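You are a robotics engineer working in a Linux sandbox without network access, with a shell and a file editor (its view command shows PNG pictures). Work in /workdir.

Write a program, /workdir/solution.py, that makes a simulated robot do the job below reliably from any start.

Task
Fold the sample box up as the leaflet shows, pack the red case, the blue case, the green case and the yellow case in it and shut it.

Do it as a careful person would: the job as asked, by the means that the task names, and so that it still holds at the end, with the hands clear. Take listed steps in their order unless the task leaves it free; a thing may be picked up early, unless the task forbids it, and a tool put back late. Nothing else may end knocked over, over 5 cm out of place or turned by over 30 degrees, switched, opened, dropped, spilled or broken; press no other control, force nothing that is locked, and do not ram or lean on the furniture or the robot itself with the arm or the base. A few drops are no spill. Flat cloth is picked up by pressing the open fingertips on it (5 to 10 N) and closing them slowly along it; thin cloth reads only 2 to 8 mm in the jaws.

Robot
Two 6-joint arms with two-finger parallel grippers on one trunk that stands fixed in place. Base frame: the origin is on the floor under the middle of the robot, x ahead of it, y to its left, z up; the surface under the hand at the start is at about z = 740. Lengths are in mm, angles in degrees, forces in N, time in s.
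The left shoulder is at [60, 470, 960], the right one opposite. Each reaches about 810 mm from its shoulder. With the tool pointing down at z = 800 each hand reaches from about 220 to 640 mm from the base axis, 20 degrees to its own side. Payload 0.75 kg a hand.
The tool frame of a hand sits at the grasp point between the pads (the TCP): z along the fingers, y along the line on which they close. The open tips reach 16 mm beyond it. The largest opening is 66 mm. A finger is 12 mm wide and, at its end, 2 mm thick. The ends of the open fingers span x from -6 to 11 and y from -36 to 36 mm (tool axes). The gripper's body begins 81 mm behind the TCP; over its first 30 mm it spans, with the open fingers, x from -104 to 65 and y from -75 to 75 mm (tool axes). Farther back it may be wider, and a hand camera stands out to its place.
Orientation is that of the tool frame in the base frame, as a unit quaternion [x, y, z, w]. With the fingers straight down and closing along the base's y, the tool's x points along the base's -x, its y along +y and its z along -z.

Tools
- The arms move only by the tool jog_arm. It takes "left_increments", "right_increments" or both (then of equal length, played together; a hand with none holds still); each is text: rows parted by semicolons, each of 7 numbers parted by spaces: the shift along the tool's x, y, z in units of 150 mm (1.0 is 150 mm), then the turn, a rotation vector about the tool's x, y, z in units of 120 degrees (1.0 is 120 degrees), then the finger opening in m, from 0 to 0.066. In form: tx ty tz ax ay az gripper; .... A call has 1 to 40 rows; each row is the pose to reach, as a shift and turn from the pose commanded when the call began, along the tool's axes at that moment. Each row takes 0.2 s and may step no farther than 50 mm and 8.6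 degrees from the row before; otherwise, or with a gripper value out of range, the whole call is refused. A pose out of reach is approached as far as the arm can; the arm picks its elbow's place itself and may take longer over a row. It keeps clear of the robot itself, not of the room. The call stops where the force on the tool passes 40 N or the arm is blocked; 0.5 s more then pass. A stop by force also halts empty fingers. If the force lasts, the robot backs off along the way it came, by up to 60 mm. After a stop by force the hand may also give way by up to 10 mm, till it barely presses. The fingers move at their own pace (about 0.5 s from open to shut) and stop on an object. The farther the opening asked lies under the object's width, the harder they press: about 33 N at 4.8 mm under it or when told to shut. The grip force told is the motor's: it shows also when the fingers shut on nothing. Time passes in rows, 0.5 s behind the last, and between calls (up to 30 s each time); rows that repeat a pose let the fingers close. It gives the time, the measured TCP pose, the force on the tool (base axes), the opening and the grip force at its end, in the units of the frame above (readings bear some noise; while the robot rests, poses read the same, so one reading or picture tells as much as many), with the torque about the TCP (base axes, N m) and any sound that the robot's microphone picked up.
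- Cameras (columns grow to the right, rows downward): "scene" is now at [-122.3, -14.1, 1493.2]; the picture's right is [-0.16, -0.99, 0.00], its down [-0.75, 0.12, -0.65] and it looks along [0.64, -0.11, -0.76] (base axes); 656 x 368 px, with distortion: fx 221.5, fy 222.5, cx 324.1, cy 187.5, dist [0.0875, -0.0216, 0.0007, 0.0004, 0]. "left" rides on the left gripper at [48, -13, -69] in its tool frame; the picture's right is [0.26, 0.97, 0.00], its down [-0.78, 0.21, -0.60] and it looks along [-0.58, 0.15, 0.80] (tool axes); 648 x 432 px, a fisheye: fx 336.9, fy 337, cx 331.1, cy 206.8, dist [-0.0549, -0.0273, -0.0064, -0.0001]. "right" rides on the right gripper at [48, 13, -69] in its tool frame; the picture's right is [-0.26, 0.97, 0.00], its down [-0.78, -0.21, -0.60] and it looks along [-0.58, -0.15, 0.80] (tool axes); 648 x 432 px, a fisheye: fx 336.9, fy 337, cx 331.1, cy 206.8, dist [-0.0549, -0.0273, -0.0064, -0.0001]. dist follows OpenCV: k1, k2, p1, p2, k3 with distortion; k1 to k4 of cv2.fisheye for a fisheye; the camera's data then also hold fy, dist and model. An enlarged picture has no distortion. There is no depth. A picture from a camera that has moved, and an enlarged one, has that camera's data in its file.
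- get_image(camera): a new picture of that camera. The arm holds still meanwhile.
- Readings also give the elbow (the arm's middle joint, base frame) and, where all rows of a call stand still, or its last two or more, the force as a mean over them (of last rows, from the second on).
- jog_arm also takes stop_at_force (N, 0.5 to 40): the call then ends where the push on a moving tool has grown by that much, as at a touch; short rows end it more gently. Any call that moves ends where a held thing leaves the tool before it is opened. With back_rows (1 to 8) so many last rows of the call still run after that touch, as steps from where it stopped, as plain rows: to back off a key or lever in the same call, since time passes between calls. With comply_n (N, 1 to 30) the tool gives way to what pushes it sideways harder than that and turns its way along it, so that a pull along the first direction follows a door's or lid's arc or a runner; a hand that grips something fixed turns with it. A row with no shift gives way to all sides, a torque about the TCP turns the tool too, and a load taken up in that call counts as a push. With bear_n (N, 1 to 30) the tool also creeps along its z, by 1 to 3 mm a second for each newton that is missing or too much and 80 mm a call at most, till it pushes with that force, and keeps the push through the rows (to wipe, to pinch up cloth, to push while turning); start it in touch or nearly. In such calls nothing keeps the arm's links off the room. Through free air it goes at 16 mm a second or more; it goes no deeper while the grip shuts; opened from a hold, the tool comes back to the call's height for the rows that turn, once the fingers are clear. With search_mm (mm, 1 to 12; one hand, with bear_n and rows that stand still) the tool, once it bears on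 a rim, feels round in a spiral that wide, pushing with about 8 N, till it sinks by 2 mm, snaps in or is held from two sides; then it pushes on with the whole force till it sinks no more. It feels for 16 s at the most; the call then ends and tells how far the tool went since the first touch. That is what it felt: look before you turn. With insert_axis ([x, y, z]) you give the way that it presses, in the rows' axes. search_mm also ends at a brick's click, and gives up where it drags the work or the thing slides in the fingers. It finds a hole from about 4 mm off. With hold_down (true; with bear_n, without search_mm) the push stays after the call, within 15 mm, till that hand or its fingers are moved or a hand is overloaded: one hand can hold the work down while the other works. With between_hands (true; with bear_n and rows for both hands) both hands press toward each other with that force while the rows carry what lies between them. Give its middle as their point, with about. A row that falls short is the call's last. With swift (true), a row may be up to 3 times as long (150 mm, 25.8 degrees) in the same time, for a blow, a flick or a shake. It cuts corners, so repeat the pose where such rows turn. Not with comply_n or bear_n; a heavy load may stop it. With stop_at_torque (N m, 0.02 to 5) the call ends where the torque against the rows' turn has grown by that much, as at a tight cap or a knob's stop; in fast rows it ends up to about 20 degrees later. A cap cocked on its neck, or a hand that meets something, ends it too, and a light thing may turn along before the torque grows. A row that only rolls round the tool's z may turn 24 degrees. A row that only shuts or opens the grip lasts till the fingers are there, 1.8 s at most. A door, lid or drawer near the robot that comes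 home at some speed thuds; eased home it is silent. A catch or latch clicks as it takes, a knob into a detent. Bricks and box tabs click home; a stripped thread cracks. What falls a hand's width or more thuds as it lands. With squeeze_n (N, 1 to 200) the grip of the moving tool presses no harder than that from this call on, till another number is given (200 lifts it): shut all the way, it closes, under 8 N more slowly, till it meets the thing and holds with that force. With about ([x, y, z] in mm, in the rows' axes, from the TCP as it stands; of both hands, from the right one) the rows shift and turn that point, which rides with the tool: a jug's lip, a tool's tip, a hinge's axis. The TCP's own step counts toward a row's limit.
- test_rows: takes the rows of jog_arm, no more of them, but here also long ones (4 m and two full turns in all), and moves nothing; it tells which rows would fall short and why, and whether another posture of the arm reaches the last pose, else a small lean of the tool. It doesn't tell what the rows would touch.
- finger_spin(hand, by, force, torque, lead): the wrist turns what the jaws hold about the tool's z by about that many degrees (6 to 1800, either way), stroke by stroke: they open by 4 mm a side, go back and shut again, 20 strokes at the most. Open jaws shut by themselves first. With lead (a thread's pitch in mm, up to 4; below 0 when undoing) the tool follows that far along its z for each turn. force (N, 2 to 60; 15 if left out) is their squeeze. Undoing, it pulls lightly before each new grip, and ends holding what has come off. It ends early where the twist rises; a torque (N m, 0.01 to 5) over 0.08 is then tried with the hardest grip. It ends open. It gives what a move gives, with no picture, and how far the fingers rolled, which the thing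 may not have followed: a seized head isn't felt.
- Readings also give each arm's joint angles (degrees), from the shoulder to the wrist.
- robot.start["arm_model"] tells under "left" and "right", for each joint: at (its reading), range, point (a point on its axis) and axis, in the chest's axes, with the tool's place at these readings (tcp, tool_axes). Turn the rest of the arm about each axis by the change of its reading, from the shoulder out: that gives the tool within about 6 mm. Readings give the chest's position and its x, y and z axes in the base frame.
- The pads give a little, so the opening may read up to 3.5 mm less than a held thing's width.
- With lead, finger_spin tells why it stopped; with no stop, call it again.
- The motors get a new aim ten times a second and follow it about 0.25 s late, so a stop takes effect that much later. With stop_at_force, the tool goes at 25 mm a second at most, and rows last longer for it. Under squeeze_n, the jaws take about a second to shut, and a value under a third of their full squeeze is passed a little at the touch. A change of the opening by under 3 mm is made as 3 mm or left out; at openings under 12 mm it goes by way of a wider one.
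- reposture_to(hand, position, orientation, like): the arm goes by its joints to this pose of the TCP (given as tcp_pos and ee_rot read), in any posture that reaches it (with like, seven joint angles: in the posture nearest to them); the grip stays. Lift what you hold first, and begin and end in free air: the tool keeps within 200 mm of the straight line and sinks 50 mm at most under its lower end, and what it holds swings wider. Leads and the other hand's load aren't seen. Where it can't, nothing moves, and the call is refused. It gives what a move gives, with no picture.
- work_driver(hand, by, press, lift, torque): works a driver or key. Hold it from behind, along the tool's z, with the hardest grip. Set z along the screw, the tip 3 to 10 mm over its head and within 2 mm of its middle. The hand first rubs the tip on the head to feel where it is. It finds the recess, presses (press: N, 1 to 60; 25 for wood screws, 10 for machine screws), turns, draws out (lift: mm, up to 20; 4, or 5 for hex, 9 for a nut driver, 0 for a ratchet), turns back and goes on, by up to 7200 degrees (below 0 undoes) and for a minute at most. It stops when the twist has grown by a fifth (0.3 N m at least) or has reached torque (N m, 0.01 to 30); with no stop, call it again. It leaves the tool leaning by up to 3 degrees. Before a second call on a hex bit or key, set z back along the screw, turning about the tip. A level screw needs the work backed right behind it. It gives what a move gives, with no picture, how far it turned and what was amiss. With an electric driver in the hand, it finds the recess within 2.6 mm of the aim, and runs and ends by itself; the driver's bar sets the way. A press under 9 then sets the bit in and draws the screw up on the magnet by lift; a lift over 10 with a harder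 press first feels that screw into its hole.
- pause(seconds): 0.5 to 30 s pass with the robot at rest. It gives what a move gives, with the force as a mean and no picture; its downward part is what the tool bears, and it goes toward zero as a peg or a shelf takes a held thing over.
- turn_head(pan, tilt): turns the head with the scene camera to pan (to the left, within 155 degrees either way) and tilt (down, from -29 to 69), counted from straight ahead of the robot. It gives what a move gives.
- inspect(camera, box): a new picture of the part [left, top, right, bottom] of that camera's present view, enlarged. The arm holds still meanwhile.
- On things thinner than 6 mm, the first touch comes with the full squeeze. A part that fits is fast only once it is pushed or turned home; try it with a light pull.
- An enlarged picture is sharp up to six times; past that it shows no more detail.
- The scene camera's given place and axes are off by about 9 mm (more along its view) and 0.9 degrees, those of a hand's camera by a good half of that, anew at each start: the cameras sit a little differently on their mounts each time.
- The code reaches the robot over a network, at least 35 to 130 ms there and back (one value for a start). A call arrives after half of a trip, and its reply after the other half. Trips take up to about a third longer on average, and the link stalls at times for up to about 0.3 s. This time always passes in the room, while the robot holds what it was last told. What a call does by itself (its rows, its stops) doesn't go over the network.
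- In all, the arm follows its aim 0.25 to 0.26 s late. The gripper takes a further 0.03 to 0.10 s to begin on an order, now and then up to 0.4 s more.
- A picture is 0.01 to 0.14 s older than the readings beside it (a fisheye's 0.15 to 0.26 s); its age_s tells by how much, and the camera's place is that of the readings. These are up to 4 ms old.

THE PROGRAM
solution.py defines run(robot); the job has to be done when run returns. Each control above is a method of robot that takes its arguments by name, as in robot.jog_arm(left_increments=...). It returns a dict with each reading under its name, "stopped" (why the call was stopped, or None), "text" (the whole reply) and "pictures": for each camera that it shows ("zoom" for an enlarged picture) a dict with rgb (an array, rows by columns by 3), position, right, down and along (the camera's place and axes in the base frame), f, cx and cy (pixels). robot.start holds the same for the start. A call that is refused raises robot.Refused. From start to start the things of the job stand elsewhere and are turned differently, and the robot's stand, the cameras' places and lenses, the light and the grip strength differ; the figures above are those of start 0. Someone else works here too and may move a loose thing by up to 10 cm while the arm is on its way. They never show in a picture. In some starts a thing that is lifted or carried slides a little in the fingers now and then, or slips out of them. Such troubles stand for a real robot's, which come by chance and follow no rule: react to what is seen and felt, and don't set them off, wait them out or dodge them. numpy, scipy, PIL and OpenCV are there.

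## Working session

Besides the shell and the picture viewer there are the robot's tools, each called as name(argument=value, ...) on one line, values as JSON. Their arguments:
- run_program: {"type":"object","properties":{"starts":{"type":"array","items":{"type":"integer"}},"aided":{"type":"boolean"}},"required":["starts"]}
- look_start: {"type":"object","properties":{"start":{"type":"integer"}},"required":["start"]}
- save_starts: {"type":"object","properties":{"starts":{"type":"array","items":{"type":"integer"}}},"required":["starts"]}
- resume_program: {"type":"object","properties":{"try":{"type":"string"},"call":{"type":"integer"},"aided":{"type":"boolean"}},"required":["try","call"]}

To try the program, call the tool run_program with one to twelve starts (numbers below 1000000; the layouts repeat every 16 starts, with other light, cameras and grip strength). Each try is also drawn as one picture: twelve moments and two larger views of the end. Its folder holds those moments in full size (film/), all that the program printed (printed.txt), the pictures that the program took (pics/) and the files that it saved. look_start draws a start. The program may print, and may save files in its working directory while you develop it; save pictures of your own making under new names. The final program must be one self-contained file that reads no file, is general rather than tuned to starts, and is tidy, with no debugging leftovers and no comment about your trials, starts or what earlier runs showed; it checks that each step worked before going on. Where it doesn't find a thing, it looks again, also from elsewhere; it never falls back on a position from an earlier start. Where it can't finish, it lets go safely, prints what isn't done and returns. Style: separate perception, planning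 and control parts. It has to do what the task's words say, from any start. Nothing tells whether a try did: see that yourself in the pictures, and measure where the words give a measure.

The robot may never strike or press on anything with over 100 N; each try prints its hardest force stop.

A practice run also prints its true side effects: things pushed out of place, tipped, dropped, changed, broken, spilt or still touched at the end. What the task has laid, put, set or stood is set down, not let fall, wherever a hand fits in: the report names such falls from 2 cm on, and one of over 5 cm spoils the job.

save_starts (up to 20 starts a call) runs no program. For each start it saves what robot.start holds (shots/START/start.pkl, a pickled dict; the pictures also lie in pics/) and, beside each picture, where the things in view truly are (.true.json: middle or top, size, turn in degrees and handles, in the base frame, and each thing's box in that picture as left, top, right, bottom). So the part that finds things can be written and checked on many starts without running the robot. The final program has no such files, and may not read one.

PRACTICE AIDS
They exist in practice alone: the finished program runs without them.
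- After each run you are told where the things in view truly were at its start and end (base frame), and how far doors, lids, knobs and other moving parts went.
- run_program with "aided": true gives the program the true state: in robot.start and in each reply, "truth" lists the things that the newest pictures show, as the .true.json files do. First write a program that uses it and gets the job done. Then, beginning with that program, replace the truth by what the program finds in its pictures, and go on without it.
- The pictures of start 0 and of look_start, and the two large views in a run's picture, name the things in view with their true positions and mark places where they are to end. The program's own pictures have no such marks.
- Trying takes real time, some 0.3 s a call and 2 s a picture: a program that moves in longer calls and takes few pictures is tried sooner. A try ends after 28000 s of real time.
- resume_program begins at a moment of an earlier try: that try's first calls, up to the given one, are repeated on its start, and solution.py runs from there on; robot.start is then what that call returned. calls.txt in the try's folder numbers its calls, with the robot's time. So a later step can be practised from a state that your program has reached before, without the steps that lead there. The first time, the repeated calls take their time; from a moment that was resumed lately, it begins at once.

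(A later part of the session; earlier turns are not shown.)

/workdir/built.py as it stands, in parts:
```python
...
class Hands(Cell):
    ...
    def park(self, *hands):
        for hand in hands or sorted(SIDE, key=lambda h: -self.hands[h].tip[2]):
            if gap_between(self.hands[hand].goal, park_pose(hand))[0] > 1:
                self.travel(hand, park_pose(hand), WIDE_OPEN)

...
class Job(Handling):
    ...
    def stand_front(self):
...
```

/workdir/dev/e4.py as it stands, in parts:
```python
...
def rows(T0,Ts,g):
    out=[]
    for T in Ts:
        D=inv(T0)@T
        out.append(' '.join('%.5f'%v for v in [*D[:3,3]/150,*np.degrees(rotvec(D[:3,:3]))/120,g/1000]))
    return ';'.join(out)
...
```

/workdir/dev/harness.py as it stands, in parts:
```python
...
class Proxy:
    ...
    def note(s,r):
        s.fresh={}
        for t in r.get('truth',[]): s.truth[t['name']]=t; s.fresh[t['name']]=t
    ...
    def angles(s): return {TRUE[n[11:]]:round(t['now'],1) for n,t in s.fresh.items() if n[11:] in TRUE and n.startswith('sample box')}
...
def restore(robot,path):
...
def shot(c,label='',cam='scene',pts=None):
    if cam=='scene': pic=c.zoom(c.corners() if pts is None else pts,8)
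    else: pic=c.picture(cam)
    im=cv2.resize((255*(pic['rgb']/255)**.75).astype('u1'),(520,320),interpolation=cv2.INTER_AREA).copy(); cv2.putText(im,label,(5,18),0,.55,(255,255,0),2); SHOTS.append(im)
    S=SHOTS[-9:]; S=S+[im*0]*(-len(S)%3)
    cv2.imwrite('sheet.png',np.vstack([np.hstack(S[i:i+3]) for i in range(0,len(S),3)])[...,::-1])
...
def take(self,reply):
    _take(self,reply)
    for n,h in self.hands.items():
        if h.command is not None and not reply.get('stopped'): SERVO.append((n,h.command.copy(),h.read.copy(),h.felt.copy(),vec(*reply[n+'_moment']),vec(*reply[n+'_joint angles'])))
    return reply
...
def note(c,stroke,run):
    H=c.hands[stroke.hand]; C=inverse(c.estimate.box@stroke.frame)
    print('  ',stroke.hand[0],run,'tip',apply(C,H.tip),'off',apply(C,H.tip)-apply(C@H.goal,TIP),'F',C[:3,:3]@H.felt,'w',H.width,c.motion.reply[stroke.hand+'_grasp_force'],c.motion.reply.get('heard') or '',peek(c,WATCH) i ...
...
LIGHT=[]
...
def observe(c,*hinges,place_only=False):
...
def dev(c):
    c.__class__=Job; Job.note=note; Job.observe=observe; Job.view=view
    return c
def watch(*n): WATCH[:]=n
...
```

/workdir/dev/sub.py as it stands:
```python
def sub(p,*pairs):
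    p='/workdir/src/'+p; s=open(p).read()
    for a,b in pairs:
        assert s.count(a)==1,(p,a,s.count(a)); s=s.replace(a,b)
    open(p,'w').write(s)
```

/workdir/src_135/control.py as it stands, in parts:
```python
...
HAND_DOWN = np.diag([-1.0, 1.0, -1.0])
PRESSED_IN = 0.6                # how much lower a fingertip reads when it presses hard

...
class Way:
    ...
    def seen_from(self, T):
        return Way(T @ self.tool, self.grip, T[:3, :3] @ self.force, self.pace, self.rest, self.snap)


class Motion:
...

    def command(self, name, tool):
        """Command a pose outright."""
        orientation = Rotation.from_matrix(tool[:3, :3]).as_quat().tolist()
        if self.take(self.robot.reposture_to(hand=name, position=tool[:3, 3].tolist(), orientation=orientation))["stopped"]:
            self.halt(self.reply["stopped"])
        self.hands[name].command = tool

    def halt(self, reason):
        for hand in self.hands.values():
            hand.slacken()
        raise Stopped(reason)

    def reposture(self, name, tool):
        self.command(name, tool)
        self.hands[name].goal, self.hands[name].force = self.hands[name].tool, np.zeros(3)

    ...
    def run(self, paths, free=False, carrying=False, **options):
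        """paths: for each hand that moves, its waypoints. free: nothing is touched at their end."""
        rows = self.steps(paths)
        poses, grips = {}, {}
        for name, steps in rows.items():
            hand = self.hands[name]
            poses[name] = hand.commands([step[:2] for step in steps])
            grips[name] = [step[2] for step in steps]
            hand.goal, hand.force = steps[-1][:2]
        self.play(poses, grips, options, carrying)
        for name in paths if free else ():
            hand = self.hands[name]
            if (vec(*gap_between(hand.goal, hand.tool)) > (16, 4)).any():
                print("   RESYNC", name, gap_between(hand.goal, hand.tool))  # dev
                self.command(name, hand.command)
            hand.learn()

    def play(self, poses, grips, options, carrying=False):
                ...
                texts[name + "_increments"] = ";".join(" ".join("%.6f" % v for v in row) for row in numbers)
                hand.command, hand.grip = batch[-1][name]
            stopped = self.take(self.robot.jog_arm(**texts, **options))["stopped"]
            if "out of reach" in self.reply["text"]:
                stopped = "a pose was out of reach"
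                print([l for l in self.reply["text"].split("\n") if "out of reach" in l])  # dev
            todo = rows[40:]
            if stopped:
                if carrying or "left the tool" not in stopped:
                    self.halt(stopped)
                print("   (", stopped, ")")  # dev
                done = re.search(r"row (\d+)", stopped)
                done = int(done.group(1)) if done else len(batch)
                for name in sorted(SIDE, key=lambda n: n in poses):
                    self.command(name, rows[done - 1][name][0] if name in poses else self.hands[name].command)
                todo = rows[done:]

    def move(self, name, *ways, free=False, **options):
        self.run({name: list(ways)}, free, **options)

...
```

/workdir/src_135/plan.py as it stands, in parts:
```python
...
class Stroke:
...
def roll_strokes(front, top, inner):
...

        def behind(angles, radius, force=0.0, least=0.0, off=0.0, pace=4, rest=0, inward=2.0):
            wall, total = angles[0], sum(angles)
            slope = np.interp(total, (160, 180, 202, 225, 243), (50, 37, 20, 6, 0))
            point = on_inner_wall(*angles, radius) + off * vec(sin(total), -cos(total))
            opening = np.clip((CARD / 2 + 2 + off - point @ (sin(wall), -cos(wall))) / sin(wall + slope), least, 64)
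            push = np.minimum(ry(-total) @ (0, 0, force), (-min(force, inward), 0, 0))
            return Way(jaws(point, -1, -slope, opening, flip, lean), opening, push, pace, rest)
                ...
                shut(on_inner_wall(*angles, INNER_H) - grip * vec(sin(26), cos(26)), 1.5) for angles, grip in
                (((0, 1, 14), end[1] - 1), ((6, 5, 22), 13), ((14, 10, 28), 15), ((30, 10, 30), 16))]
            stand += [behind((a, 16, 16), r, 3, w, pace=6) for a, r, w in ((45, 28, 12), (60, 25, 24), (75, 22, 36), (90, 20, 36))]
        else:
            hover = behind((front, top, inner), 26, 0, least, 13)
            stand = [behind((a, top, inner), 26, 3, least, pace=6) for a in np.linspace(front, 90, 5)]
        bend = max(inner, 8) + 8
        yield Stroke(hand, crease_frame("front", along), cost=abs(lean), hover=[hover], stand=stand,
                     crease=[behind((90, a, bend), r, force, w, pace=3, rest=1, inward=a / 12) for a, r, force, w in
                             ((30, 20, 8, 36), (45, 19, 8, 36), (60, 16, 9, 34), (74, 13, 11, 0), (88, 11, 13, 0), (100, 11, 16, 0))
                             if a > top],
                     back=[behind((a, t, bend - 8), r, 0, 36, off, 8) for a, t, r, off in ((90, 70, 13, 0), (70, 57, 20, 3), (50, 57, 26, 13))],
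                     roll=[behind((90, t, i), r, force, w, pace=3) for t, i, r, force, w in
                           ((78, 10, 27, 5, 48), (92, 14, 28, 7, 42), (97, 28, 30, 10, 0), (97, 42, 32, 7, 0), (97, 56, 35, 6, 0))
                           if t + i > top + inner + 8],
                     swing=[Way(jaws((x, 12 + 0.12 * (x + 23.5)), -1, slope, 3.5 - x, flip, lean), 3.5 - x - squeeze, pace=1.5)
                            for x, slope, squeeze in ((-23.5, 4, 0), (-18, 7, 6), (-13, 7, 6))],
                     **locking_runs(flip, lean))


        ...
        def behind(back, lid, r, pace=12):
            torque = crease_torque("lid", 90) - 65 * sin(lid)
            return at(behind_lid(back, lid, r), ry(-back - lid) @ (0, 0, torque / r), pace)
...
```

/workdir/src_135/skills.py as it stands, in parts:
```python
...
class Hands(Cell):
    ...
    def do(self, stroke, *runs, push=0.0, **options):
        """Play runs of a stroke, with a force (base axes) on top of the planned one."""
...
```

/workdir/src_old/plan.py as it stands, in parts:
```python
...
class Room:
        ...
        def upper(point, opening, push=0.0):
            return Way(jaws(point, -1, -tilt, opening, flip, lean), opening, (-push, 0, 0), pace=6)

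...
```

```bash
cd /workdir/runs; for r in 136_start99 136_start96 136_start101 136_start103 136_start104; do echo "#### $r"; sed -n '/== front t/,/== red/p' $r/out.txt | grep -v " draw \| reach \| leave \| touch " | cut -c1-200; done
```

```text
#### 136_start99
== front t 604.9
   r press tip [15.6 -0.9  1.2] off [-0.3 -0.9 -0.3] F [-3.2  3.7 20.8] w 65.2 0.1  
   r lift tip [17.6 -1.   8.1] off [-0.1 -1.  -1. ] F [ 6.9 -2.8 27.7] w 54.8 14.6  
   r tilt tip [12.4 -0.8 16.6] off [ 1.  -0.8  0.2] F [ 4.  -3.7 29.8] w 52.4 8.3  
sync 332 [355. -59.  -1.] err [ 1.2 -1.7 -0.5]  inner:6/7 top:6/5 front:-0/-0 fe+:81/80 fe-:83/83 side+:81/81 side-:80/81
   grip red right 40.0 [-0.1  0.8 -0.4] 0.0 0.0
   put 40.0 [-1.6  0.1 -1.5] [-1.4  0.   6.9]
sync 348 [355. -59.  -1.] err [ 1.5 -1.3 -0.5]  inner:1/7 top:12/5
   grip blue right 39.9 [-0.  -0.2 -1.7] 0.0 0.0
   put 39.9 [-1.9  0.5 -0.9] [-2.6  0.5  5.5]
sync 365 [355. -59.  -1.] err [ 1.5 -1.3 -0.5]  
   l pinch tip [-1.1 -0.5  7.9] off [-1.  -0.5  1.4] F [ 3.4 -2.9  0.2] w 2.2 13.4  
   l press tip [-1.1 -0.6  6.5] off [-0.9 -0.6  2.6] F [ 1.5 -1.4 18.6] w 2.4 13.8  
   r stand tip [-0.2 -1.5 55.1] off [-0.5 -1.5 -0.3] F [ 2.9 -0.5  2. ] w 36.3 0.1  
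   r crease tip [-11.2  -1.2  37.9] off [-4.4 -1.2  0.8] F [ 3.8 -0.5  7.8] w 22.5 6.3  
   r back tip [42.2  0.2 55.4] off [0.2 0.2 0.1] F [-0.1  0.7 -1.4] w 39.8 0.0  
sync 393 [350. -53.  -2.] err [ 2.6  0.4 -0.4]  inner:22/18 top:38/43 front:51/50 fe+:82/83 fe-:83/83 side+:86/85 side-:85/85
   l pinch tip [-1.7 -0.5  6.8] off [-1.5 -0.5  0.3] F [ 2.7 -2.4  0.4] w 1.9 15.5  
   l press tip [-1.4 -0.5  6.3] off [-1.3 -0.5  2.4] F [-2.   2.  19.7] w 2.2 15.9  
   r stand tip [-9.6 -1.8 44.1] off [ 0.9 -1.8 -2.1] F [ 2.9 -1.4  1.6] w 48.3 0.1  
   r roll tip [-12.4   0.3  15.8] off [-2.2  0.3  2. ] F [ 4.7 -2.7  7.4] w 27.9 3.4  
   ( stopped in row 11 (right hand): the held thing left the tool; the commanded pose is now the measured one )
   STOP stopped (right hand): the held thing left the tool; the commanded pose is now the measured one
sync 425 [346. -58.  -1.] err [ 1.3 -1.  -0.4]  inner:63/63 top:44/45 front:52/51 fe+:80/84 fe-:84/84 side+:86/85 side-:84/86
   l pinch tip [-0.4 -0.2  7.3] off [-0.3 -0.2  0.8] F [ 2.2 -1.9 -0.1] w 2.2 14.3  
   l press tip [-1.2 -0.3  6. ] off [-1.  -0.3  2.1] F [ 0.6 -0.6 18.7] w 2.2 14.6  
   r stand tip [-12.9  -1.6  34.1] off [ 0.4 -1.6 -2.2] F [ 4.3 -2.7  2.5] w 34.5 0.4  
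   r roll tip [-12.2  -2.1  13.2] off [-2.  -2.1 -0.5] F [ 2.6 -1.5  3.4] w 27.4 0.9  
   ( stopped in row 11 (right hand): the held thing left the tool; the commanded pose is now the measured one )
   r swing tip [-4.7 -1.3 13. ] off [ 0.1 -1.3 -1.3] F [-1.9  0.3 -0.9] w 11.1 2.8  
   r pinch tip [-5.3 -1.2 13.8] off [-1.1 -1.2 -2.2] F [-4.6  1.4 -2.6] w 8.1 30.0  
   r drag tip [-4.7 -1.3  7.2] off [-0.5 -1.3 -4.8] F [-3.6  0.5 10.6] w 8.8 7.7  
   r rock tip [-3.6 -1.5 14.7] off [ 0.6 -1.5 -1.3] F [ 6.8 -3.7  5.5] w 12.0 29.5  
   r rock tip [-4.  -1.1 15. ] off [ 0.2 -1.1 -1. ] F [ 4.8 -3.5  5.2] w 11.8 29.9  
sync 461 [345. -55.  -2.] err [0.9 1.  0. ]  inner:63/69 top:51/45 front:50/52 fe+:85/84 fe-:84/84 side+:85/85 side-:85/86
   l pinch tip [-0.3  0.7  6.6] off [-0.2  0.7  0.1] F [ 2.  -2.3 -0.4] w 2.2 14.6  
   l press tip [-0.5  0.6  5.6] off [-0.4  0.6  1.7] F [ 1.   0.1 18.6] w 2.2 14.6  
   r stand tip [-11.3  -1.   33.3] off [ 1.8 -1.  -1.1] F [ 3.5 -1.2  2.6] w 33.1 1.3  
   r roll tip [-11.6  -1.   14.1] off [-1.4 -1.   0.4] F [ 1.6 -2.1  2.6] w 27.1 0.7  
   ( stopped in row 11 (right hand): the held thing left the tool; the commanded pose is now the measured one )
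   r swing tip [-3.2 -0.5 14. ] off [ 1.6 -0.5 -0.3] F [-0.4 -0.1 -2.9] w 10.2 2.9  
   r pinch tip [-3.9 -0.5 14.4] off [ 0.3 -0.5 -1.6] F [-1.6  1.5 -0.5] w 8.1 26.5  
   r drag tip [-3.1 -0.3  7.2] off [ 1.1 -0.3 -4.8] F [-5.6  1.9 10.9] w 9.0 8.3  
   r rock tip [-2.5 -1.6 14.3] off [ 1.7 -1.6 -1.7] F [ 7.1 -3.5  5.6] w 12.0 29.6  
   r rock tip [-2.  -1.1 14.6] off [ 2.2 -1.1 -1.4] F [ 6.9 -3.2  4. ] w 12.0 30.5  
sync 498 [342. -56.  -2.] err [ 0.5 -0.4  0.2]  inner:69/71 top:46/45 front:52/52 fe+:83/84 fe-:83/84 side+:86/85 side-:85/86
   l pinch tip [-0.9  0.2  5.9] off [-0.8  0.2 -0.6] F [ 1.7 -1.3  0.4] w 2.2 15.1  
   l press tip [-0.6  0.4  5.5] off [-0.5  0.4  1.6] F [ 0.8  2.1 18.9] w 2.2 15.5  
   r stand tip [-11.   -0.6  33. ] off [ 1.8 -0.6 -1.7] F [ 3.2 -2.4  0.2] w 33.0 0.5  
   r roll tip [-11.4  -1.3  12.8] off [-1.2 -1.3 -0.9] F [ 3.8 -2.   3.8] w 25.8 2.0  
   r swing tip [-4.2 -0.6 14.3] off [ 0.6 -0.6  0. ] F [-0.5 -0.3 -1.8] w 9.8 9.0  
   r pinch tip [-4.7 -0.6 14.4] off [-0.5 -0.6 -1.6] F [-2.7  1.1  0.5] w 7.9 29.4  
   r drag tip [-4.  -1.   6.6] off [ 0.2 -1.  -5.4] F [-5.5  0.8 10.1] w 9.0 7.7  
   r rock tip [-2.5 -1.  15.1] off [ 1.7 -1.  -0.9] F [ 6.5 -4.   4.6] w 12.2 29.9  
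   r rock tip [-2.7 -0.9 15.6] off [ 1.5 -0.9 -0.4] F [ 6.8 -3.8  5.7] w 12.2 29.9  
sync 530 [339. -55.  -2.] err [ 0.2  0.7 -0.3]  inner:75/71 top:40/45 front:52/52 fe+:83/84 fe-:83/84 side+:86/85 side-:85/85
Traceback (most recent call last):
  File "/workdir/dev/harness.py", line 56, in run
    try: f(robot)
         ~^^^^^^^
  File "solution.py", line 9, in run
    c=dev(Job(Proxy(robot))); CELL.append(c); c.survey(); checkpoint(c,'survey'); go(c,None,'front')
                                                                                  ~~^^^^^^^^^^^^^^^^
  File "/workdir/dev/harness.py", line 130, in go
    print('==',name,'t',c.motion.reply['time_s']); step(); checkpoint(c,name.replace(' ','_'))
                                                   ~~~~^^
  File "/workdir/src/skills.py", line 573, in fold_front
    self.until("the front wall is not locked", lambda: rolled() and self.seated, step, 20, ["front", "top", "inner"])
    ~~~~~~~~~~^^^^^^^^^^^^^^^^^^^^^^^^^^^^^^^^^^^^^^^^^^^^^^^^^^^^^^^^^^^^^^^^^^^^^^^^^^^^^^^^^^^^^^^^^^^^^^^^^^^^^^^
  File "solution.py", line 5, in until
    def until(s,what,done,step,tries,hinges=()): return _until(s,what,done,step,6 if 'front wall' in what else tries,hinges)
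                                                        ~~~~~~^^^^^^^^^^^^^^^^^^^^^^^^^^^^^^^^^^^^^^^^^^^^^^^^^^^^^^^^^^^^^^
  File "/workdir/src/skills.py", line 419, in until
    raise Failed(what)
geom.Failed: the front wall is not locked

CHECKPOINT end call 530
#### 136_start96
== front t 639.5
   r press tip [16.2 -6.2  0.4] off [ 0.2 -6.2 -1. ] F [-1.5  0.1 23.4] w 65.5 0.0  
   r lift tip [17.4 -6.6  8.6] off [-0.3 -6.6 -0.5] F [ 9.5 -9.3 30.1] w 57.3 17.5  
   r tilt tip [11.4 -6.6 17.4] off [-0.1 -6.6  1. ] F [  7.4 -10.   30.6] w 53.8 7.6  
sync 369 [341.  -1.  12.] err [ 0.8  0.5 -0.2]  side+:78/77 top:6/4 front:-1/-0 inner:9/12 fe-:80/83 side-:84/84 fe+:81/81
   grip red right 39.9 [0.7 2.4 0.5] 0.0 0.0
   put 39.9 [-2.5  0.2 -1.1] [ 0.8 -0.6  3.2]
sync 391 [341.  -1.  12.] err [ 0.8  0.5 -0.2]  top:10/4 inner:6/12
   l pinch tip [-1.7 -3.1  9.8] off [-1.6 -3.1  3.3] F [ 1.3 -2.1 -1.6] w 2.0 15.6  
   l press tip [-1.8 -2.2  8.4] off [-1.6 -2.2  4.5] F [-1.7 -0.9 21. ] w 2.2 15.8  
   r stand tip [ 0.3 -0.1 55.4] off [-0.  -0.1 -0.1] F [ 1.6 -1.3  2.4] w 36.1 0.2  
   ( stopped in row 20 (right hand): the held thing left the tool; the commanded pose is now the measured one )
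   r crease tip [-9.8 -6.7 32.1] off [-3.  -6.7 -5.1] F [1.2 2.  4.9] w 21.6 2.1  
   r back tip [43.3  0.5 55.5] off [1.4 0.5 0.2] F [-0.4  1.6 -1.3] w 39.8 0.0  
sync 425 [338.  -1.  12.] err [ 0.5  1.2 -0.3]  side+:84/83 top:55/55 front:50/50 inner:19/18 fe-:84/84 side-:87/87 fe+:80/81
   l pinch tip [ 0.2 -1.3  8. ] off [ 0.4 -1.3  1.5] F [ 0.9 -1.1  0.2] w 2.2 17.2  
   l press tip [-0.6 -1.2  7.7] off [-0.5 -1.2  3.9] F [ 0.6 -0.  19.6] w 2.2 17.4  
   r stand tip [-14.1  -0.9  37.5] off [-0.7 -0.9 -1.8] F [ 3.  -1.7  1.2] w 50.7 0.1  
   ( stopped in row 29 (right hand): the held thing left the tool; the commanded pose is now the measured one )
   r roll tip [-13.   -0.4  14.6] off [-2.8 -0.4  0.9] F [ 4.6 -2.2  4.7] w 26.3 4.0  
   r swing tip [-9.8 -0.4 14.7] off [-5.  -0.4  0.5] F [-4.1  1.1 -0.3] w 20.3 23.9  
   r pinch tip [-4.9 -0.3 16.2] off [-0.7 -0.3  0.2] F [-1.8  0.7 -0.8] w 8.3 22.9  
   r drag tip [-4.4 -1.9  5.5] off [-0.2 -1.9 -6.5] F [-5.5  3.4 10.6] w 9.4 8.1 click, click 
sync 456 [337.  -1.  12.] err [-0.8  0.2 -0.6]  side+:92/92 top:82/81 front:90/89 inner:96/98 fe-:94/90 side-:89/89 fe+:85/90
   r press tip [ -3.1 -73.1  47.2] off [-3.1 -1.  -0.7] F [-0.2 -1.2 27.9] w 20.5 0.0  
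sync 474 [337.  -1.  12.] err [-0.4 -0.8 -0.6]  side+:92/92 top:96/88 front:90/89 inner:82/91 fe-:94/90 side-:89/89 fe+:83/90
CHECKPOINT front call 474
CHECKPOINT end call 474
#### 136_start101
== front t 770.7
   r press tip [14.1 -3.1  0.6] off [-1.8 -3.1 -0.9] F [-1.8  1.2 21.7] w 64.8 0.0  
   r lift tip [15.2 -3.5  8.9] off [-2.6 -3.5 -0.2] F [ 5.8 -6.5 28.4] w 56.8 17.4  
   r tilt tip [13.  -3.1 16.5] off [ 1.6 -3.1  0.1] F [ 4.4 -6.  28.7] w 50.0 9.0  
sync 453 [422. -67.  13.] err [-0.1 -1.2  0. ]  inner:2/11 top:7/3 front:2/-0 fe-:81/81 side+:79/79 fe+:82/82 side-:82/83
   l pinch tip [-0.7 -0.4  7.9] off [-0.6 -0.4  1.4] F [ 1.6 -2.3  0.9] w 2.4 13.1  
   l press tip [-0.5 -0.4  6.4] off [-0.4 -0.4  2.5] F [-0.7  3.4 16.9] w 2.4 14.0  
   r stand tip [-0.7 -1.5 53.5] off [-1.  -1.5 -1.9] F [ 4.4 -3.8  3.6] w 35.6 0.2  
   ( stopped in row 20 (right hand): the held thing left the tool; the commanded pose is now the measured one )
   r crease tip [-13.8  -7.5  32. ] off [-6.9 -7.5 -5.1] F [2.9 1.4 7.9] w 22.8 3.3  
   r back tip [43.5  0.1 55.6] off [1.5 0.1 0.3] F [-0.   2.6 -2.6] w 38.8 0.0  
sync 484 [430. -60.  14.] err [ 1.3 -0.7 -0.5]  inner:12/14 top:58/56 front:51/51 fe-:85/84 side+:86/86 fe+:83/84 side-:85/86
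   l pinch tip [-1.4  0.8  6.1] off [-1.3  0.8 -0.4] F [ 0.9 -0.1  1.5] w 2.4 13.4  
   l press tip [-1.6  0.8  5.4] off [-1.5  0.8  1.6] F [-1.7  4.9 16.1] w 2.4 13.5  
   r stand tip [-13.8  -1.9  37.6] off [-0.7 -1.9 -1.6] F [ 0.8 -2.7  1.5] w 50.8 0.1  
   ( stopped in row 30 (right hand): the held thing left the tool; the commanded pose is now the measured one )
   r roll tip [-14.5  -2.4  16.4] off [-4.3 -2.4  2.7] F [ 1.7 -3.4  4.9] w 27.2 3.0  
   r swing tip [-11.2  -2.4  14.6] off [-6.4 -2.4  0.4] F [-4.   2.9 -3.1] w 22.0 21.5  
   r pinch tip [-9.2 -2.2 16.8] off [-5.  -2.2  0.8] F [-3.3  2.6 -1.2] w 16.8 13.7  
   r again tip [-9.6 -1.4 14.2] off [-5.4 -1.4  2.2] F [ 0.5 -5.4  8. ] w 17.2 21.8  
   r again tip [-8.8  0.4 12.5] off [-4.6  0.4  0.5] F [-0.1 -2.4  5.3] w 18.0 21.8  
   r drag tip [-8.5 -0.1 12.5] off [-4.3 -0.1  0.5] F [-2.4  1.7 18. ] w 18.0 11.0  
   r rock tip [-2.4 -1.7 16. ] off [ 1.8 -1.7  0. ] F [ 4.2 -4.5  5.8] w 12.4 20.4  
   r rock tip [-1.8 -0.4 15. ] off [ 2.4 -0.4 -1. ] F [ 3.  -3.2  3.6] w 12.4 22.2 click, click 
sync 525 [437. -60.  14.] err [ 0.5 -1.3  0.4]  inner:93/100 top:85/79 front:90/90 fe-:85/90 side+:89/89 fe+:83/90 side-:91/92
   r press tip [ -3.5 -73.8  47.3] off [-3.5 -1.7 -0.6] F [-1.5 -1.7 32.8] w 20.0 0.1  
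sync 543 [437. -59.  14.] err [ 1.2 -1.5 -0.5]  inner:81/90 top:97/89 front:90/89 fe-:85/90 side+:89/89 fe+:82/90 side-:90/92
CHECKPOINT front call 543
CHECKPOINT end call 543
#### 136_start103
== front t 638.0
   r press tip [13.2 -4.2  0.9] off [-2.7 -4.2 -0.5] F [-2.1 -0.2 27.4] w 65.5 0.1  
   r lift tip [14.8 -4.6  8.5] off [-2.9 -4.6 -0.7] F [ 6.4 -3.5 24.3] w 56.7 14.7  
   r tilt tip [11.7 -4.4 16.6] off [ 0.3 -4.4  0.2] F [ 6.7 -7.1 27.9] w 51.2 6.6  
sync 348 [379.   2.   0.] err [-0.2  0.1  0.6]  side-:82/82 fe-:81/81 front:0/-0 top:10/6 inner:1/5 fe+:82/82 side+:79/79
   grip red right 39.8 [-2.4 -0.1  0.7] 0.0 0.0
   put 39.8 [-2.5 -0.6 -1.4] [0.6 0.1 3. ]
sync 363 [379.   2.   0.] err [-0.2  0.1  0.6]  
   l pinch tip [-0.8  0.4  6.3] off [-0.7  0.4 -0.2] F [ 2.5 -1.2  0.8] w 2.1 26.7  
   l press tip [-1.2  1.   5.3] off [-1.1  1.   1.4] F [-0.1  1.5 19.4] w 2.1 16.9  
   r stand tip [ 0.6  0.2 54.7] off [ 0.3  0.2 -0.7] F [ 2.8 -1.1  1.4] w 36.1 0.0  
   r crease tip [-11.2  -0.8  38.4] off [-4.4 -0.8  1.2] F [ 1.9  0.9 10.3] w 23.7 7.4  
   r back tip [42.6  1.1 56. ] off [0.6 1.1 0.8] F [-1.4  1.7 -1.5] w 39.0 0.1  
sync 389 [376.   6.   0.] err [-0.6  1.2  0.4]  side-:85/86 fe-:83/84 front:50/50 top:44/42 inner:16/18 fe+:82/83 side+:85/85
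   l pinch tip [-1.1  0.2  7.6] off [-0.9  0.2  1.1] F [ 0.4 -0.9  0.3] w 2.1 17.1  
   l press tip [-0.9  0.4  5.4] off [-0.7  0.4  1.5] F [ 1.2  0.5 18.2] w 2.3 16.4  
   r stand tip [-11.2  -0.9  43.9] off [-0.2 -0.9 -1.8] F [ 2.4 -2.4  1. ] w 48.1 0.0  
   r roll tip [-12.2  -0.5  15.3] off [-2.  -0.5  1.6] F [ 5.7 -1.4  5.3] w 28.1 3.5  
   r swing tip [-7.1 -0.3 15.5] off [-2.3 -0.3  1.2] F [-3.4  1.8 -1.4] w 17.4 18.1  
   r pinch tip [-3.9 -0.1 16. ] off [ 0.3 -0.1 -0. ] F [-1.7  3.2 -1.8] w 8.3 26.9  
   r drag tip [-3.7 -1.5  5.7] off [ 0.5 -1.5 -6.3] F [-3.6  4.  11.1] w 9.1 9.9 click, click 
sync 416 [373.   5.  -0.] err [ 0.3 -0.6 -0.1]  side-:87/89 fe-:84/90 front:90/89 top:87/80 inner:90/98 fe+:84/90 side+:92/92
   r press tip [ -1.5 -73.3  47.2] off [-1.5 -1.2 -0.7] F [-1.4  0.9 27.6] w 19.8 0.1  
sync 434 [373.   5.  -0.] err [ 0.7 -0.6 -0.1]  side-:87/89 fe-:85/90 front:90/89 top:97/89 inner:81/90 fe+:84/90 side+:92/92
CHECKPOINT front call 434
CHECKPOINT end call 434
#### 136_start104
== front t 593.9
   r press tip [16.1 -2.8  0.5] off [ 0.2 -2.8 -1. ] F [-2.8  2.5 25.2] w 64.8 0.0  
   r lift tip [16.3 -2.7  8.8] off [-1.4 -2.7 -0.4] F [ 6.5 -4.4 27.6] w 57.8 16.4  
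   r tilt tip [11.1 -3.1 17.3] off [-0.3 -3.1  0.9] F [ 4.3 -4.  28.9] w 54.2 6.8  
sync 331 [352. -71.   0.] err [ 0.2 -1.2 -0.2]  fe+:84/82 top:4/8 front:1/-0 side-:83/83 inner:7/5 side+:81/81 fe-:81/81
   l pinch tip [ 0.1 -0.7  7.1] off [ 0.2 -0.7  0.6] F [ 1.9 -2.7 -0.1] w 2.5 10.8  
   l press tip [-0.9  0.1  6.3] off [-0.8  0.1  2.4] F [ 1.8 -1.9 18.7] w 2.0 17.7  
   r stand tip [-0.2 -0.1 55.3] off [-0.5 -0.1 -0.2] F [ 2.3 -1.8  2. ] w 35.5 0.0  
   ( stopped in row 29 (right hand): the held thing left the tool; the commanded pose is now the measured one )
   r crease tip [-11.4  -1.9  36.1] off [-4.5 -1.9 -1.1] F [2.8 0.2 5.4] w 20.0 3.2  
   r back tip [42.4  0.8 56.4] off [0.4 0.8 1.1] F [-0.7  1.4 -2.1] w 40.0 0.0  
sync 363 [352. -67.  -0.] err [ 0.2 -0.8 -0.5]  fe+:84/83 top:61/49 front:52/52 side-:87/88 inner:7/21 side+:85/85 fe-:88/85
   l pinch tip [-0.7  0.9  6.8] off [-0.6  0.9  0.3] F [ 2.8 -2.2 -0.5] w 2.0 19.1  
   l press tip [-0.9  1.2  5.5] off [-0.8  1.2  1.6] F [ 2.4 -0.7 19.1] w 2.2 16.8  
   r stand tip [-12.9  -0.5  37.6] off [ 0.1 -0.5 -2.2] F [ 3.3 -1.7  3.1] w 50.8 1.4  
   ( stopped in row 28 (right hand): the held thing left the tool; the commanded pose is now the measured one )
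   ( stopped in row 2 (right hand): the held thing left the tool; the commanded pose is now the measured one )
   r roll tip [-12.3  -0.   15.1] off [-2.1 -0.   1.4] F [ 4.3 -3.4  6.3] w 26.5 3.1  
   r swing tip [-6.1  0.1 15.7] off [-1.3  0.1  1.5] F [ 2.  -1.2 -1.8] w 13.2 25.4  
   r pinch tip [-5.1  0.1 16.2] off [-0.9  0.1  0.2] F [-2.3  2.  -3. ] w 8.2 31.1  
   r drag tip [-4.5 -1.1  7.1] off [-0.3 -1.1 -4.9] F [-2.5  3.  11. ] w 9.0 9.1 click, click 
sync 398 [351. -65.   0.] err [-0.1  0.1 -0.2]  fe+:84/90 top:92/82 front:90/89 side-:89/89 inner:85/96 side+:91/92 fe-:84/90
   r press tip [ -1.4 -72.7  47.7] off [-1.4 -0.6 -0.2] F [-1.6 -0.1 28.3] w 20.5 0.0  
sync 413 [351. -65.   0.] err [ 0.3 -0.9 -0.2]  fe+:84/90 top:98/88 front:90/89 side-:89/89 inner:80/91 side+:92/92 fe-:85/90
CHECKPOINT front call 413
CHECKPOINT end call 413
```

```bash
cd /workdir/runs; for s in 96 101 103 99 104; do echo "## $s"; python3 - <<E
calls=[l.split() for l in open('135_start$s/calls.txt')]
kinds=[c[3] for c in calls]; t=[0]+[float(c[1]) for c in calls]
import os
# the front step begins after the last 6.5 s pause
last=max(i for i,k in enumerate(kinds) if k=='pause' and t[i+1]-t[i]>6)
out=[]
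for i in range(last+8,min(last+150,len(calls))):
    k=kinds[i]; n=i+1
    if k=='inspect': out.append('I' if not os.path.exists('135_start$s/pics/%03d_zoom.png'%n) else 'I%d'%n)
    elif k=='jog_arm': out.append('%.1f'%(t[i+1]-t[i]))
    else: out.append(k[:4].upper())
print(last+9,' '.join(out))
E
done
```

```text
## 96
343 I I344 5.8 I I 0.9 0.8 0.8 0.7 1.4 1.3 0.8 0.7 0.8 0.7 0.9 2.0 5.1 1.7 2.3 6.4 I364 I365 I I 2.5 GET_ 1.0 0.8 1.3 2.0 3.4 1.3 0.8 1.7 2.4 2.4 I I I I 8.7 I I386 0.9 0.8 0.7 0.8 0.7 1.7 2.5 1.2 5.0 I 0.8 6.0 7.2 PAUS 3.1 4.6 2.2 8.6 I I I I 8.8 I410 I411 0.9 0.8 1.5 2.0 1.1 4.7 I 0.9 0.7 0.8 0.7 1.0 2.8 8.1 REPO REPO 3.3 REPO REPO REPO 3.1 2.5 4.8 8.6 I I I I 8.8 I I 1.0 0.7 0.8 0.8 0.8 1.6 2.5 1.2 4.6 I 0.8 0.9 3.5 3.4 3.7 REPO REPO 2.8 3.4 6.3 6.7 3.0 4.8 2.1 8.7 I I I I 8.8 I I 0.9 1.6 1.9 1.2 4.6 I 0.8 0.8 0.8 3.0
## 101
322 I 4.5 I I 1.0 0.8 0.8 0.8 0.8 1.4 1.4 0.8 0.8 1.7 5.2 2.6 2.2 4.5 I340 I I342 I343 8.8 I I 1.0 0.8 0.9 1.6 2.5 1.3 4.5 I 0.9 6.0 7.2 PAUS 3.7 4.7 2.2 8.8 1.2 I364 I365 I I367 8.8 I I 0.9 1.6 2.5 1.2 4.7 I 0.9 0.8 0.8 0.8 0.8 2.8 6.7 3.5 REPO REPO 2.9 3.4 6.4 7.0 3.0 4.4 2.4 8.6 I I I I398 8.8 I I 1.0 0.8 0.8 0.8 0.9 1.6 2.5 1.2 4.7 I411 0.8 3.1 3.2 3.3 REPO REPO 2.8 3.4 6.9 6.8 3.0 4.4 2.3 8.6 1.2 I I I I 8.8 I I 0.9 0.8 0.8 0.8 0.9 1.6 2.5 1.2 4.7 I443 0.9 0.8 0.8 0.9 0.8 3.0 3.1 3.5 REPO REPO 2.8 3.4 6.4 6.9 3.0 4.4 2.3 8.6 1.2 I
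## 103
344 I 5.9 I I 1.0 0.9 1.4 1.5 0.8 0.8 0.9 0.8 1.9 4.6 2.0 2.2 5.9 I I362 I363 I364 8.1 I I367 0.9 0.9 1.6 2.1 1.2 5.7 I 1.0 6.0 7.3 PAUS 3.3 5.4 2.2 8.1 I I I I386 8.3 I388 I389 0.9 0.9 1.6 2.1 1.2 5.5 I 0.9 0.9 0.8 2.9 6.7 1.1 REPO REPO 3.2 REPO REPO 2.8 3.5 6.4 6.9 3.1 4.8 2.3 8.1 I I I I 8.2 I I 1.2 0.8 0.8 0.9 1.6 2.1 1.2 5.5 I431 0.9 0.9 0.8 3.1 3.2 3.5 REPO REPO REPO 2.7 2.6 5.2 8.1 I I I I 8.3 I I 1.0 1.7 2.6 1.3 5.4 I 0.9 0.9 0.9 3.0 3.3 3.3 REPO REPO 2.8 3.5 6.4 7.1 3.2 4.9 2.2 8.1 I I I I 8.2 I I480 0.9 0.9 1.6 2.6 1.3
## 99
312 I 5.2 I I315 0.9 0.8 0.8 0.8 0.8 1.3 1.4 0.9 0.8 0.8 0.8 1.7 5.1 1.9 2.2 5.2 I332 I333 I I 3.4 GET_ 1.0 1.4 2.0 1.7 REPO REPO 2.6 1.2 2.8 I I I I I351 I352 I353 I354 3.6 I356 3.7 5.0 1.0 0.8 0.8 1.4 2.0 3.4 1.4 REPO REPO 2.6 1.2 2.2 I I I I I375 I376 I377 I378 4.6 I 4.7 4.9 GET_ 1.0 1.4 2.0 3.4 1.3 1.8 2.4 2.4 I392 I393 I394 I395 8.7 I397 I398 1.2 0.8 0.8 0.8 1.5 2.0 1.2 5.2 I 0.9 0.8 0.7 6.1 7.6 PAUS 3.2 5.4 2.2 8.6 I418 I I420 I421 8.9 I423 I 0.9 1.6 2.2 1.2 5.4 I 0.8 0.8 0.8 2.8 6.5 3.3 2.8 3.4 6.4 6.6 3.2 4.7 2.1 8.7 I I I I 8.8 I I 1.0 0.8
## 104
319 I319 5.3 I I 1.0 0.8 1.4 1.4 0.8 0.8 0.7 1.6 4.7 2.7 2.2 5.2 I I I I338 5.3 I340 I341 0.9 0.8 0.8 0.8 0.8 1.4 1.5 0.8 0.8 0.8 0.8 0.8 1.6 4.6 1.8 2.4 5.2 I359 I360 I361 I362 8.7 I364 I365 0.9 0.8 0.8 1.6 2.2 1.2 5.2 I 1.0 0.8 0.8 0.8 0.7 6.0 8.0 PAUS 3.2 5.4 2.2 8.6 I I I I 8.8 I I 0.9 0.8 0.8 0.9 0.7 1.6 2.0 1.2 5.4 I 0.9 2.9 6.6 4.0 REPO REPO REPO 2.6 2.6 4.4 8.1 I I I I 8.8 I419 I 1.0 0.8 1.6 2.0 1.2 4.6 I 0.8 0.8 0.8 0.8 0.8 1.8
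```

```bash
cd /workdir; sed -n 1,75p src/boxmodel.py; sed -n 1,20p src/work.py; grep -n "def jaws" -A14 src/plan.py; grep -n "def on_inner_wall" -A8 src/plan.py
```

```text
from armmodel import *

# ======================================================================================
# Model of the box. Box frame: origin under the middle of the floor, u across the blank,
# v along it toward the lid, z up. "+" and "-" name the parts at positive and negative u.
# ======================================================================================

CARD = 2.8                      # thickness
SIDE_U, WALL_V, WALL_H = 91.5, 76.6, 45.1
EAR_V, WING_U = 73.3, 87.0
TOP_V, INNER_V, INNER_END_V = -121.6, -128.3, -170.4
INNER_H = INNER_V - INNER_END_V
LID_V, FLAP_V, FLAP_END_V = 121.6, 264.7, 300.7
SLOTS = [[(s * 33, -67.5), (s * 69, -67.5), (s * 69, -72), (s * 33, -72)] for s in (1, -1)]


def mirrored(half):
    return half + [(-u, v) for u, v in reversed(half)]


def make_panels():
    """name: (parent, a point of the hinge, its axis, outline), all as in the flat blank."""
    panels = {
        "floor": (None, (0, 0), (1, 0), mirrored([(SIDE_U, -WALL_V), (SIDE_U, WALL_V)])),
        "front": ("floor", (0, -WALL_V), (-1, 0), mirrored([(93, TOP_V), (93, -80), (SIDE_U, -WALL_V)])),
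        "top": ("front", (0, TOP_V), (-1, 0), mirrored([(88.5, INNER_V), (88.5, TOP_V)])),
        "inner": ("top", (0, INNER_V), (-1, 0), mirrored(
            [(33, INNER_END_V), (35, -173.4), (66, -173.4), (68, INNER_END_V), (86, INNER_END_V), (88.5, INNER_V)])),
        "back": ("floor", (0, WALL_V), (1, 0), mirrored([(92.5, WALL_V), (92.5, LID_V)])),
        "lid": ("back", (0, LID_V), (1, 0), mirrored([(88.5, LID_V), (88.5, FLAP_V)])),
        "flap": ("lid", (0, FLAP_V), (1, 0), mirrored([(83, FLAP_V), (71, FLAP_END_V)])),
    }
    for s, tag in ((1, "+"), (-1, "-")):
        def sided(points):
            return [(s * u, v) for u, v in points[::s]]
        panels["side" + tag] = ("floor", (s * SIDE_U, 0), (0, -s), sided(
            [(SIDE_U, -EAR_V), (136.6, -EAR_V), (136.6, EAR_V), (SIDE_U, EAR_V)]))
        panels["front ear" + tag] = ("side" + tag, (0, -EAR_V), (-1, 0), sided(
            [(95.3, -EAR_V), (95.3, -131), (125, -131), (134.5, -112), (134.5, -EAR_V)]))
        panels["back ear" + tag] = ("side" + tag, (0, EAR_V), (1, 0), sided(
            [(134.5, EAR_V), (134.5, 106), (125, 125), (95.3, 125), (95.3, EAR_V)]))
        panels["wing" + tag] = ("lid", (s * WING_U, 0), (0, -s), sided(
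            [(88.5, 128), (96, 129.5), (103, 134), (110, 142), (118, 154), (124.5, 167), (124.5, 242), (88.5, 256.5)]))
    return {name: (parent, vec(*at, CARD / 2), vec(*axis, 0), np.array(outline, float))
            for name, (parent, at, axis, outline) in panels.items()}


PANELS = make_panels()
HINGES = [name for name in PANELS if name != "floor"]


def panel_poses(angles):
    """For each panel, the pose that takes its points of the flat blank to their folded places."""
    poses = {"floor": np.eye(4)}
    for name in HINGES:
        parent, at, axis, _ = PANELS[name]
        R = turn(axis * angles.get(name, 0.0))
        poses[name] = poses[parent] @ pose(at - R @ at, R)
    return poses


def inside_polygon(outline, points):
    """Which of the points (.., 2) lie within the outline."""
    x, y = points[..., 0], points[..., 1]
    inside = np.zeros(x.shape, bool)
    for (ax, ay), (bx, by) in zip(outline, np.roll(outline, -1, 0)):
        if ay != by:
            inside ^= ((ay > y) != (by > y)) & (x < ax + (y - ay) * (bx - ax) / (by - ay))
    return inside


def make_rim(step=4.0):
    """Points along the cut edges: their panel's number, place, outward normal, and their edge's number."""
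    rim = []
    edge = 0
from control import *


def leaning(azimuth, lean, roll=0.0):
    """The tool's axes with the fingers down, leant by lean so that they point toward azimuth; at roll 0
    the camera is on the side that they point away from."""
    return rz(azimuth) @ ry(-lean) @ rz(roll) @ HAND_DOWN


def bearing(hand, point):
    return heading(vec(*point) - shoulder(hand))


def park_pose(hand):
    return pose((300, 430 * SIDE[hand], 990), leaning(-85 * SIDE[hand], 18))
136:def jaws(point, finger, tilt, opening, flip, lean=0.0):
137-    """The tool in a crease frame, closing across the crease, with a fingertip (1: the outer one, -1: the
138-    inner one) at point (x, z). Tilt raises the outer one; lean turns the hand about the line between them."""
139-    across = vec(cos(tilt), 0, sin(tilt))
140-    z = ry(-tilt) @ vec(0, sin(lean), -cos(lean))
141-    middle = vec(point[0], 0, point[1]) + ry(-tilt) @ vec(-finger * opening / 2, 0, TIP_HALF_WIDTH * abs(sin(lean)))
142-    return tip_at(middle, np.stack([np.cross(flip * across, z), flip * across, z], 1))
143-
144-
145-class Stroke:
146-    """What one hand does, as named runs of waypoints in the box frame; the first waypoint is in free air."""
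147-
148-    def __init__(self, hand, frame=np.eye(4), cost=0.0, **runs):
149-        self.hand, self.cost, self.frame = hand, cost, frame
150-        self.runs = {name: [way.seen_from(frame) for way in ways] for name, ways in runs.items()}
263:def on_inner_wall(front, top, inner, radius):
264-    """In the front wall's crease frame: (x, z) of a point on the back of the inner wall at these angles."""
265-    def way(angle):
266-        return vec(cos(angle), sin(angle))
267-    return (WALL_H * way(front) + (TOP_V - INNER_V) * way(front + top) + CARD / 2 * way(front + top + inner - 90)
268-            + radius * way(front + top + inner))
269-
270-
271-def locking_runs(flip, lean):
```

```bash
cd /workdir; python3 - <<'E'
import sys; sys.path.insert(0,'/workdir/dev')
from sub import sub
sub('control.py',('''    def command(self, name, tool):
        """Command a pose outright."""
        orientation = Rotation.from_matrix(tool[:3, :3]).as_quat().tolist()
        if self.take(self.robot.reposture_to(hand=name, position=tool[:3, 3].tolist(), orientation=orientation))["stopped"]:
            self.halt(self.reply["stopped"])
        self.hands[name].command = tool
''','''    def command(self, tools, carrying=False):
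        """Command poses outright, hand after hand; both hands anew if card slips from the fingers meanwhile."""
        for _ in range(5):
            for name, tool in tools.items():
                orientation = Rotation.from_matrix(tool[:3, :3]).as_quat().tolist()
                self.take(self.robot.reposture_to(hand=name, position=tool[:3, 3].tolist(), orientation=orientation))
                self.hands[name].command = tool
                if self.reply["stopped"]:
                    break
            else:
                return
            if carrying or SLIPPED not in self.reply["stopped"]:
                break
            tools = {name: hand.command for name, hand in self.hands.items() if name not in tools and hand.command is not None} | tools
        self.halt(self.reply["stopped"])
'''),
('''        self.command(name, tool)
        self.hands[name].goal,''','''        self.command({name: tool})
        self.hands[name].goal,'''),
('''                self.command(name, hand.command)
''','''                self.command({name: hand.command}, carrying)
'''),
('''                if carrying or "left the tool" not in stopped:''','''                if carrying or SLIPPED not in stopped:'''),
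('''                for name in sorted(SIDE, key=lambda n: n in poses):
                    self.command(name, rows[done - 1][name][0] if name in poses else self.hands[name].command)
''','''                self.command({name: rows[done - 1][name][0] if name in poses else self.hands[name].command
                              for name in sorted(SIDE, key=lambda n: n in poses)})
'''),
('''PRESSED_IN = 0.6 ''','''SLIPPED = "left the tool"       # the robot's words when something has slipped from between the fingers
PRESSED_IN = 0.6 '''))
sub('plan.py',('''        def behind(angles, radius, force=0.0, least=0.0, off=0.0, pace=4, rest=0, inward=2.0):
            wall, total = angles[0], sum(angles)
            slope = np.interp(total, (160, 180, 202, 225, 243), (50, 37, 20, 6, 0))
''','''        def behind(angles, radius, force=0.0, least=0.0, off=0.0, pace=4, rest=0, inward=2.0, flattest=0):
            wall, total = angles[0], sum(angles)
            slope = max(np.interp(total, (160, 180, 202, 225, 243), (50, 37, 20, 6, 0)), flattest)
'''),
('''                     crease=[behind((90, a, bend), r, force, w, pace=3, rest=1, inward=a / 12) for a, r, force, w in
                             ((30, 20, 8, 36), (45, 19, 8, 36), (60, 16, 9, 34), (74, 13, 11, 0), (88, 11, 13, 0), (100, 11, 16, 0))
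                             if a > top],
''','''                     crease=[behind((90, a, bend), r, force, w, pace=3, rest=1, inward=a / 12, flattest=30) for a, r, force, w in
                             ((30, 20, 8, 36), (45, 19, 8, 36), (60, 15, 9, 32), (70, 7, 10, 0), (84, 5, 13, 0)) if a > min(top, 50)],
                     bear=[behind((90, 97, bend + 6), 5, 15, pace=3, rest=2, inward=7, flattest=30)],
'''),
('''                           if t + i > top + inner + 8],''','''                           if t + i > min(top + inner + 8, 150)],'''))
E
cat > solution.py <<'E'
import sys; sys.path.insert(0,'/workdir/dev')
from harness import *
@guarded
def run(robot):
    c=dev(restore(robot,'136_start99/cp_365.pkl')); LIGHT.append(1)
    w,h=c.stand_front(); watch('front','top','inner')
    for k in range(len(w.runs['crease'])):
        c.motion.move(w.hand,w.runs['crease'][k].seen_from(c.estimate.box)); note(c,w,'crease')
    for f in (0,3,6,9,12,15):
        c.do(w,'bear',push=-f*UP)
        if f==6: shot(c,'bear',w.hand)
    watch(); c.do(w,'back'); c.park(w.hand); c.do(h,'leave'); c.park(); c.observe('front','top','inner')
E
```

```text
(no output)
```

resume_program(try="136_start99", call=365, aided=true)

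```text
start 99: the program ran to its end; ended at 761 s after 48 calls; force stops 0; side effects: none; picture: runs/137_start99/film.png
truly, at the start (base frame, mm): sample box middle [318.0, -70.0, 741.0], turned 12.0 degrees; red case middle [396.0, -299.0, 749.0], turned 48.0 degrees; sample box inside top [317.0, -68.0, 743.0], turned 12.0 degrees; blue case middle [315.0, -323.0, 749.0], turned -133.0 degrees; green case middle [308.0, 295.0, 749.0], turned 113.0 degrees; yellow case middle [446.0, 325.0, 749.0], turned 104.0 degrees; sample box inner wall middle [350.0, -217.0, 741.0], turned to 0.0 degrees (shut 90.0, open 0.0); sample box wall top middle [345.0, -192.0, 741.0], turned to -0.0 degrees (shut 90.0, open 0.0); sample box front wall middle [339.0, -167.0, 741.0], turned to -0.0 degrees (shut 90.0, open 0.0); sample box right front ear middle [451.0, -144.0, 741.0], turned to -0.0 degrees (shut 90.0, open 0.0); sample box back wall middle [296.0, 27.0, 741.0], turned to -0.0 degrees (shut 90.0, open 0.0); sample box lid middle [276.0, 119.0, 741.0], turned to 0.0 degrees (shut 90.0, open 0.0); sample box left back ear middle [185.0, 2.0, 741.0], turned to 0.0 degrees (shut 90.0, open 0.0); sample box left lid wing middle [174.0, 99.0, 741.0], turned to 0.0 degrees (shut 90.0, open 0.0); sample box right back ear middle [408.0, 51.0, 741.0], turned to 0.0 degrees (shut 90.0, open 0.0); sample box right lid wing middle [377.0, 144.0, 741.0], turned to 0.0 degrees (shut 90.0, open 0.0)
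truly, at the end (base frame, mm): sample box middle [346.0, -56.0, 741.0], turned -2.0 degrees; red case middle [371.0, -504.0, 749.0], turned 1.0 degrees; sample box inside top [346.0, -54.0, 743.0], turned -2.0 degrees; blue case middle [451.0, -483.0, 749.0], turned -180.0 degrees; green case middle [308.0, 295.0, 749.0], turned 113.0 degrees; yellow case middle [446.0, 325.0, 749.0], turned 104.0 degrees; sample box lid flap middle [355.0, 227.0, 742.0], turned to 0.4 degrees (shut 90.0, open 0.0); sample box inner wall middle [342.0, -153.0, 804.0], turned to 10.7 degrees (shut 90.0, open 0.0); sample box wall top middle [342.0, -160.0, 780.0], turned to 45.9 degrees (shut 90.0, open 0.0); sample box left lid wing middle [248.0, 144.0, 742.0], turned to 0.3 degrees (shut 90.0, open 0.0); sample box front wall middle [343.0, -146.0, 759.0], turned to 51.1 degrees (shut 90.0, open 0.0); sample box left front ear middle [278.0, -130.0, 766.0], turned to 83.6 degrees (shut 90.0, open 0.0); sample box lid middle [352.0, 138.0, 742.0], turned to -0.0 degrees (shut 90.0, open 0.0); sample box right front ear middle [408.0, -134.0, 766.0], turned to 83.4 degrees (shut 90.0, open 0.0); sample box right lid wing middle [456.0, 137.0, 742.0], turned to 0.4 degrees (shut 90.0, open 0.0); notebook middle [666.0, 540.0, 774.0], turned -95.0 degrees
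truly, parts that move: sample box inner wall turns from 90 (shut) to 0 (open) degrees: 0 at the start, -0.1 to 26.5 on the way, 10.7 at the end; sample box wall top turns from 90 (shut) to 0 (open) degrees: -0 at the start, -0 to 76.9 on the way, 45.9 at the end; sample box front wall turns from 90 (shut) to 0 (open) degrees: -0 at the start, -0.2 to 90.7 on the way, 51.1 at the end; sample box right front ear turns from 90 (shut) to 0 (open) degrees: -0 at the start, -24.6 to 137.9 on the way, 83.4 at the end; sample box back wall turns from 90 (shut) to 0 (open) degrees: -0 at the start, -0.5 to 0.2 on the way, 0 at the end; sample box lid turns from 90 (shut) to 0 (open) degrees: 0 at the start, 0 to 0.2 on the way, -0 at the end; sample box left back ear turns from 90 (shut) to 0 (open) degrees: 0 at the start, -19.8 to 156.8 on the way, 92.1 at the end; sample box left lid wing turns from 90 (shut) to 0 (open) degrees: 0 at the start, 0 to 0.4 on the way, 0.3 at the end
```

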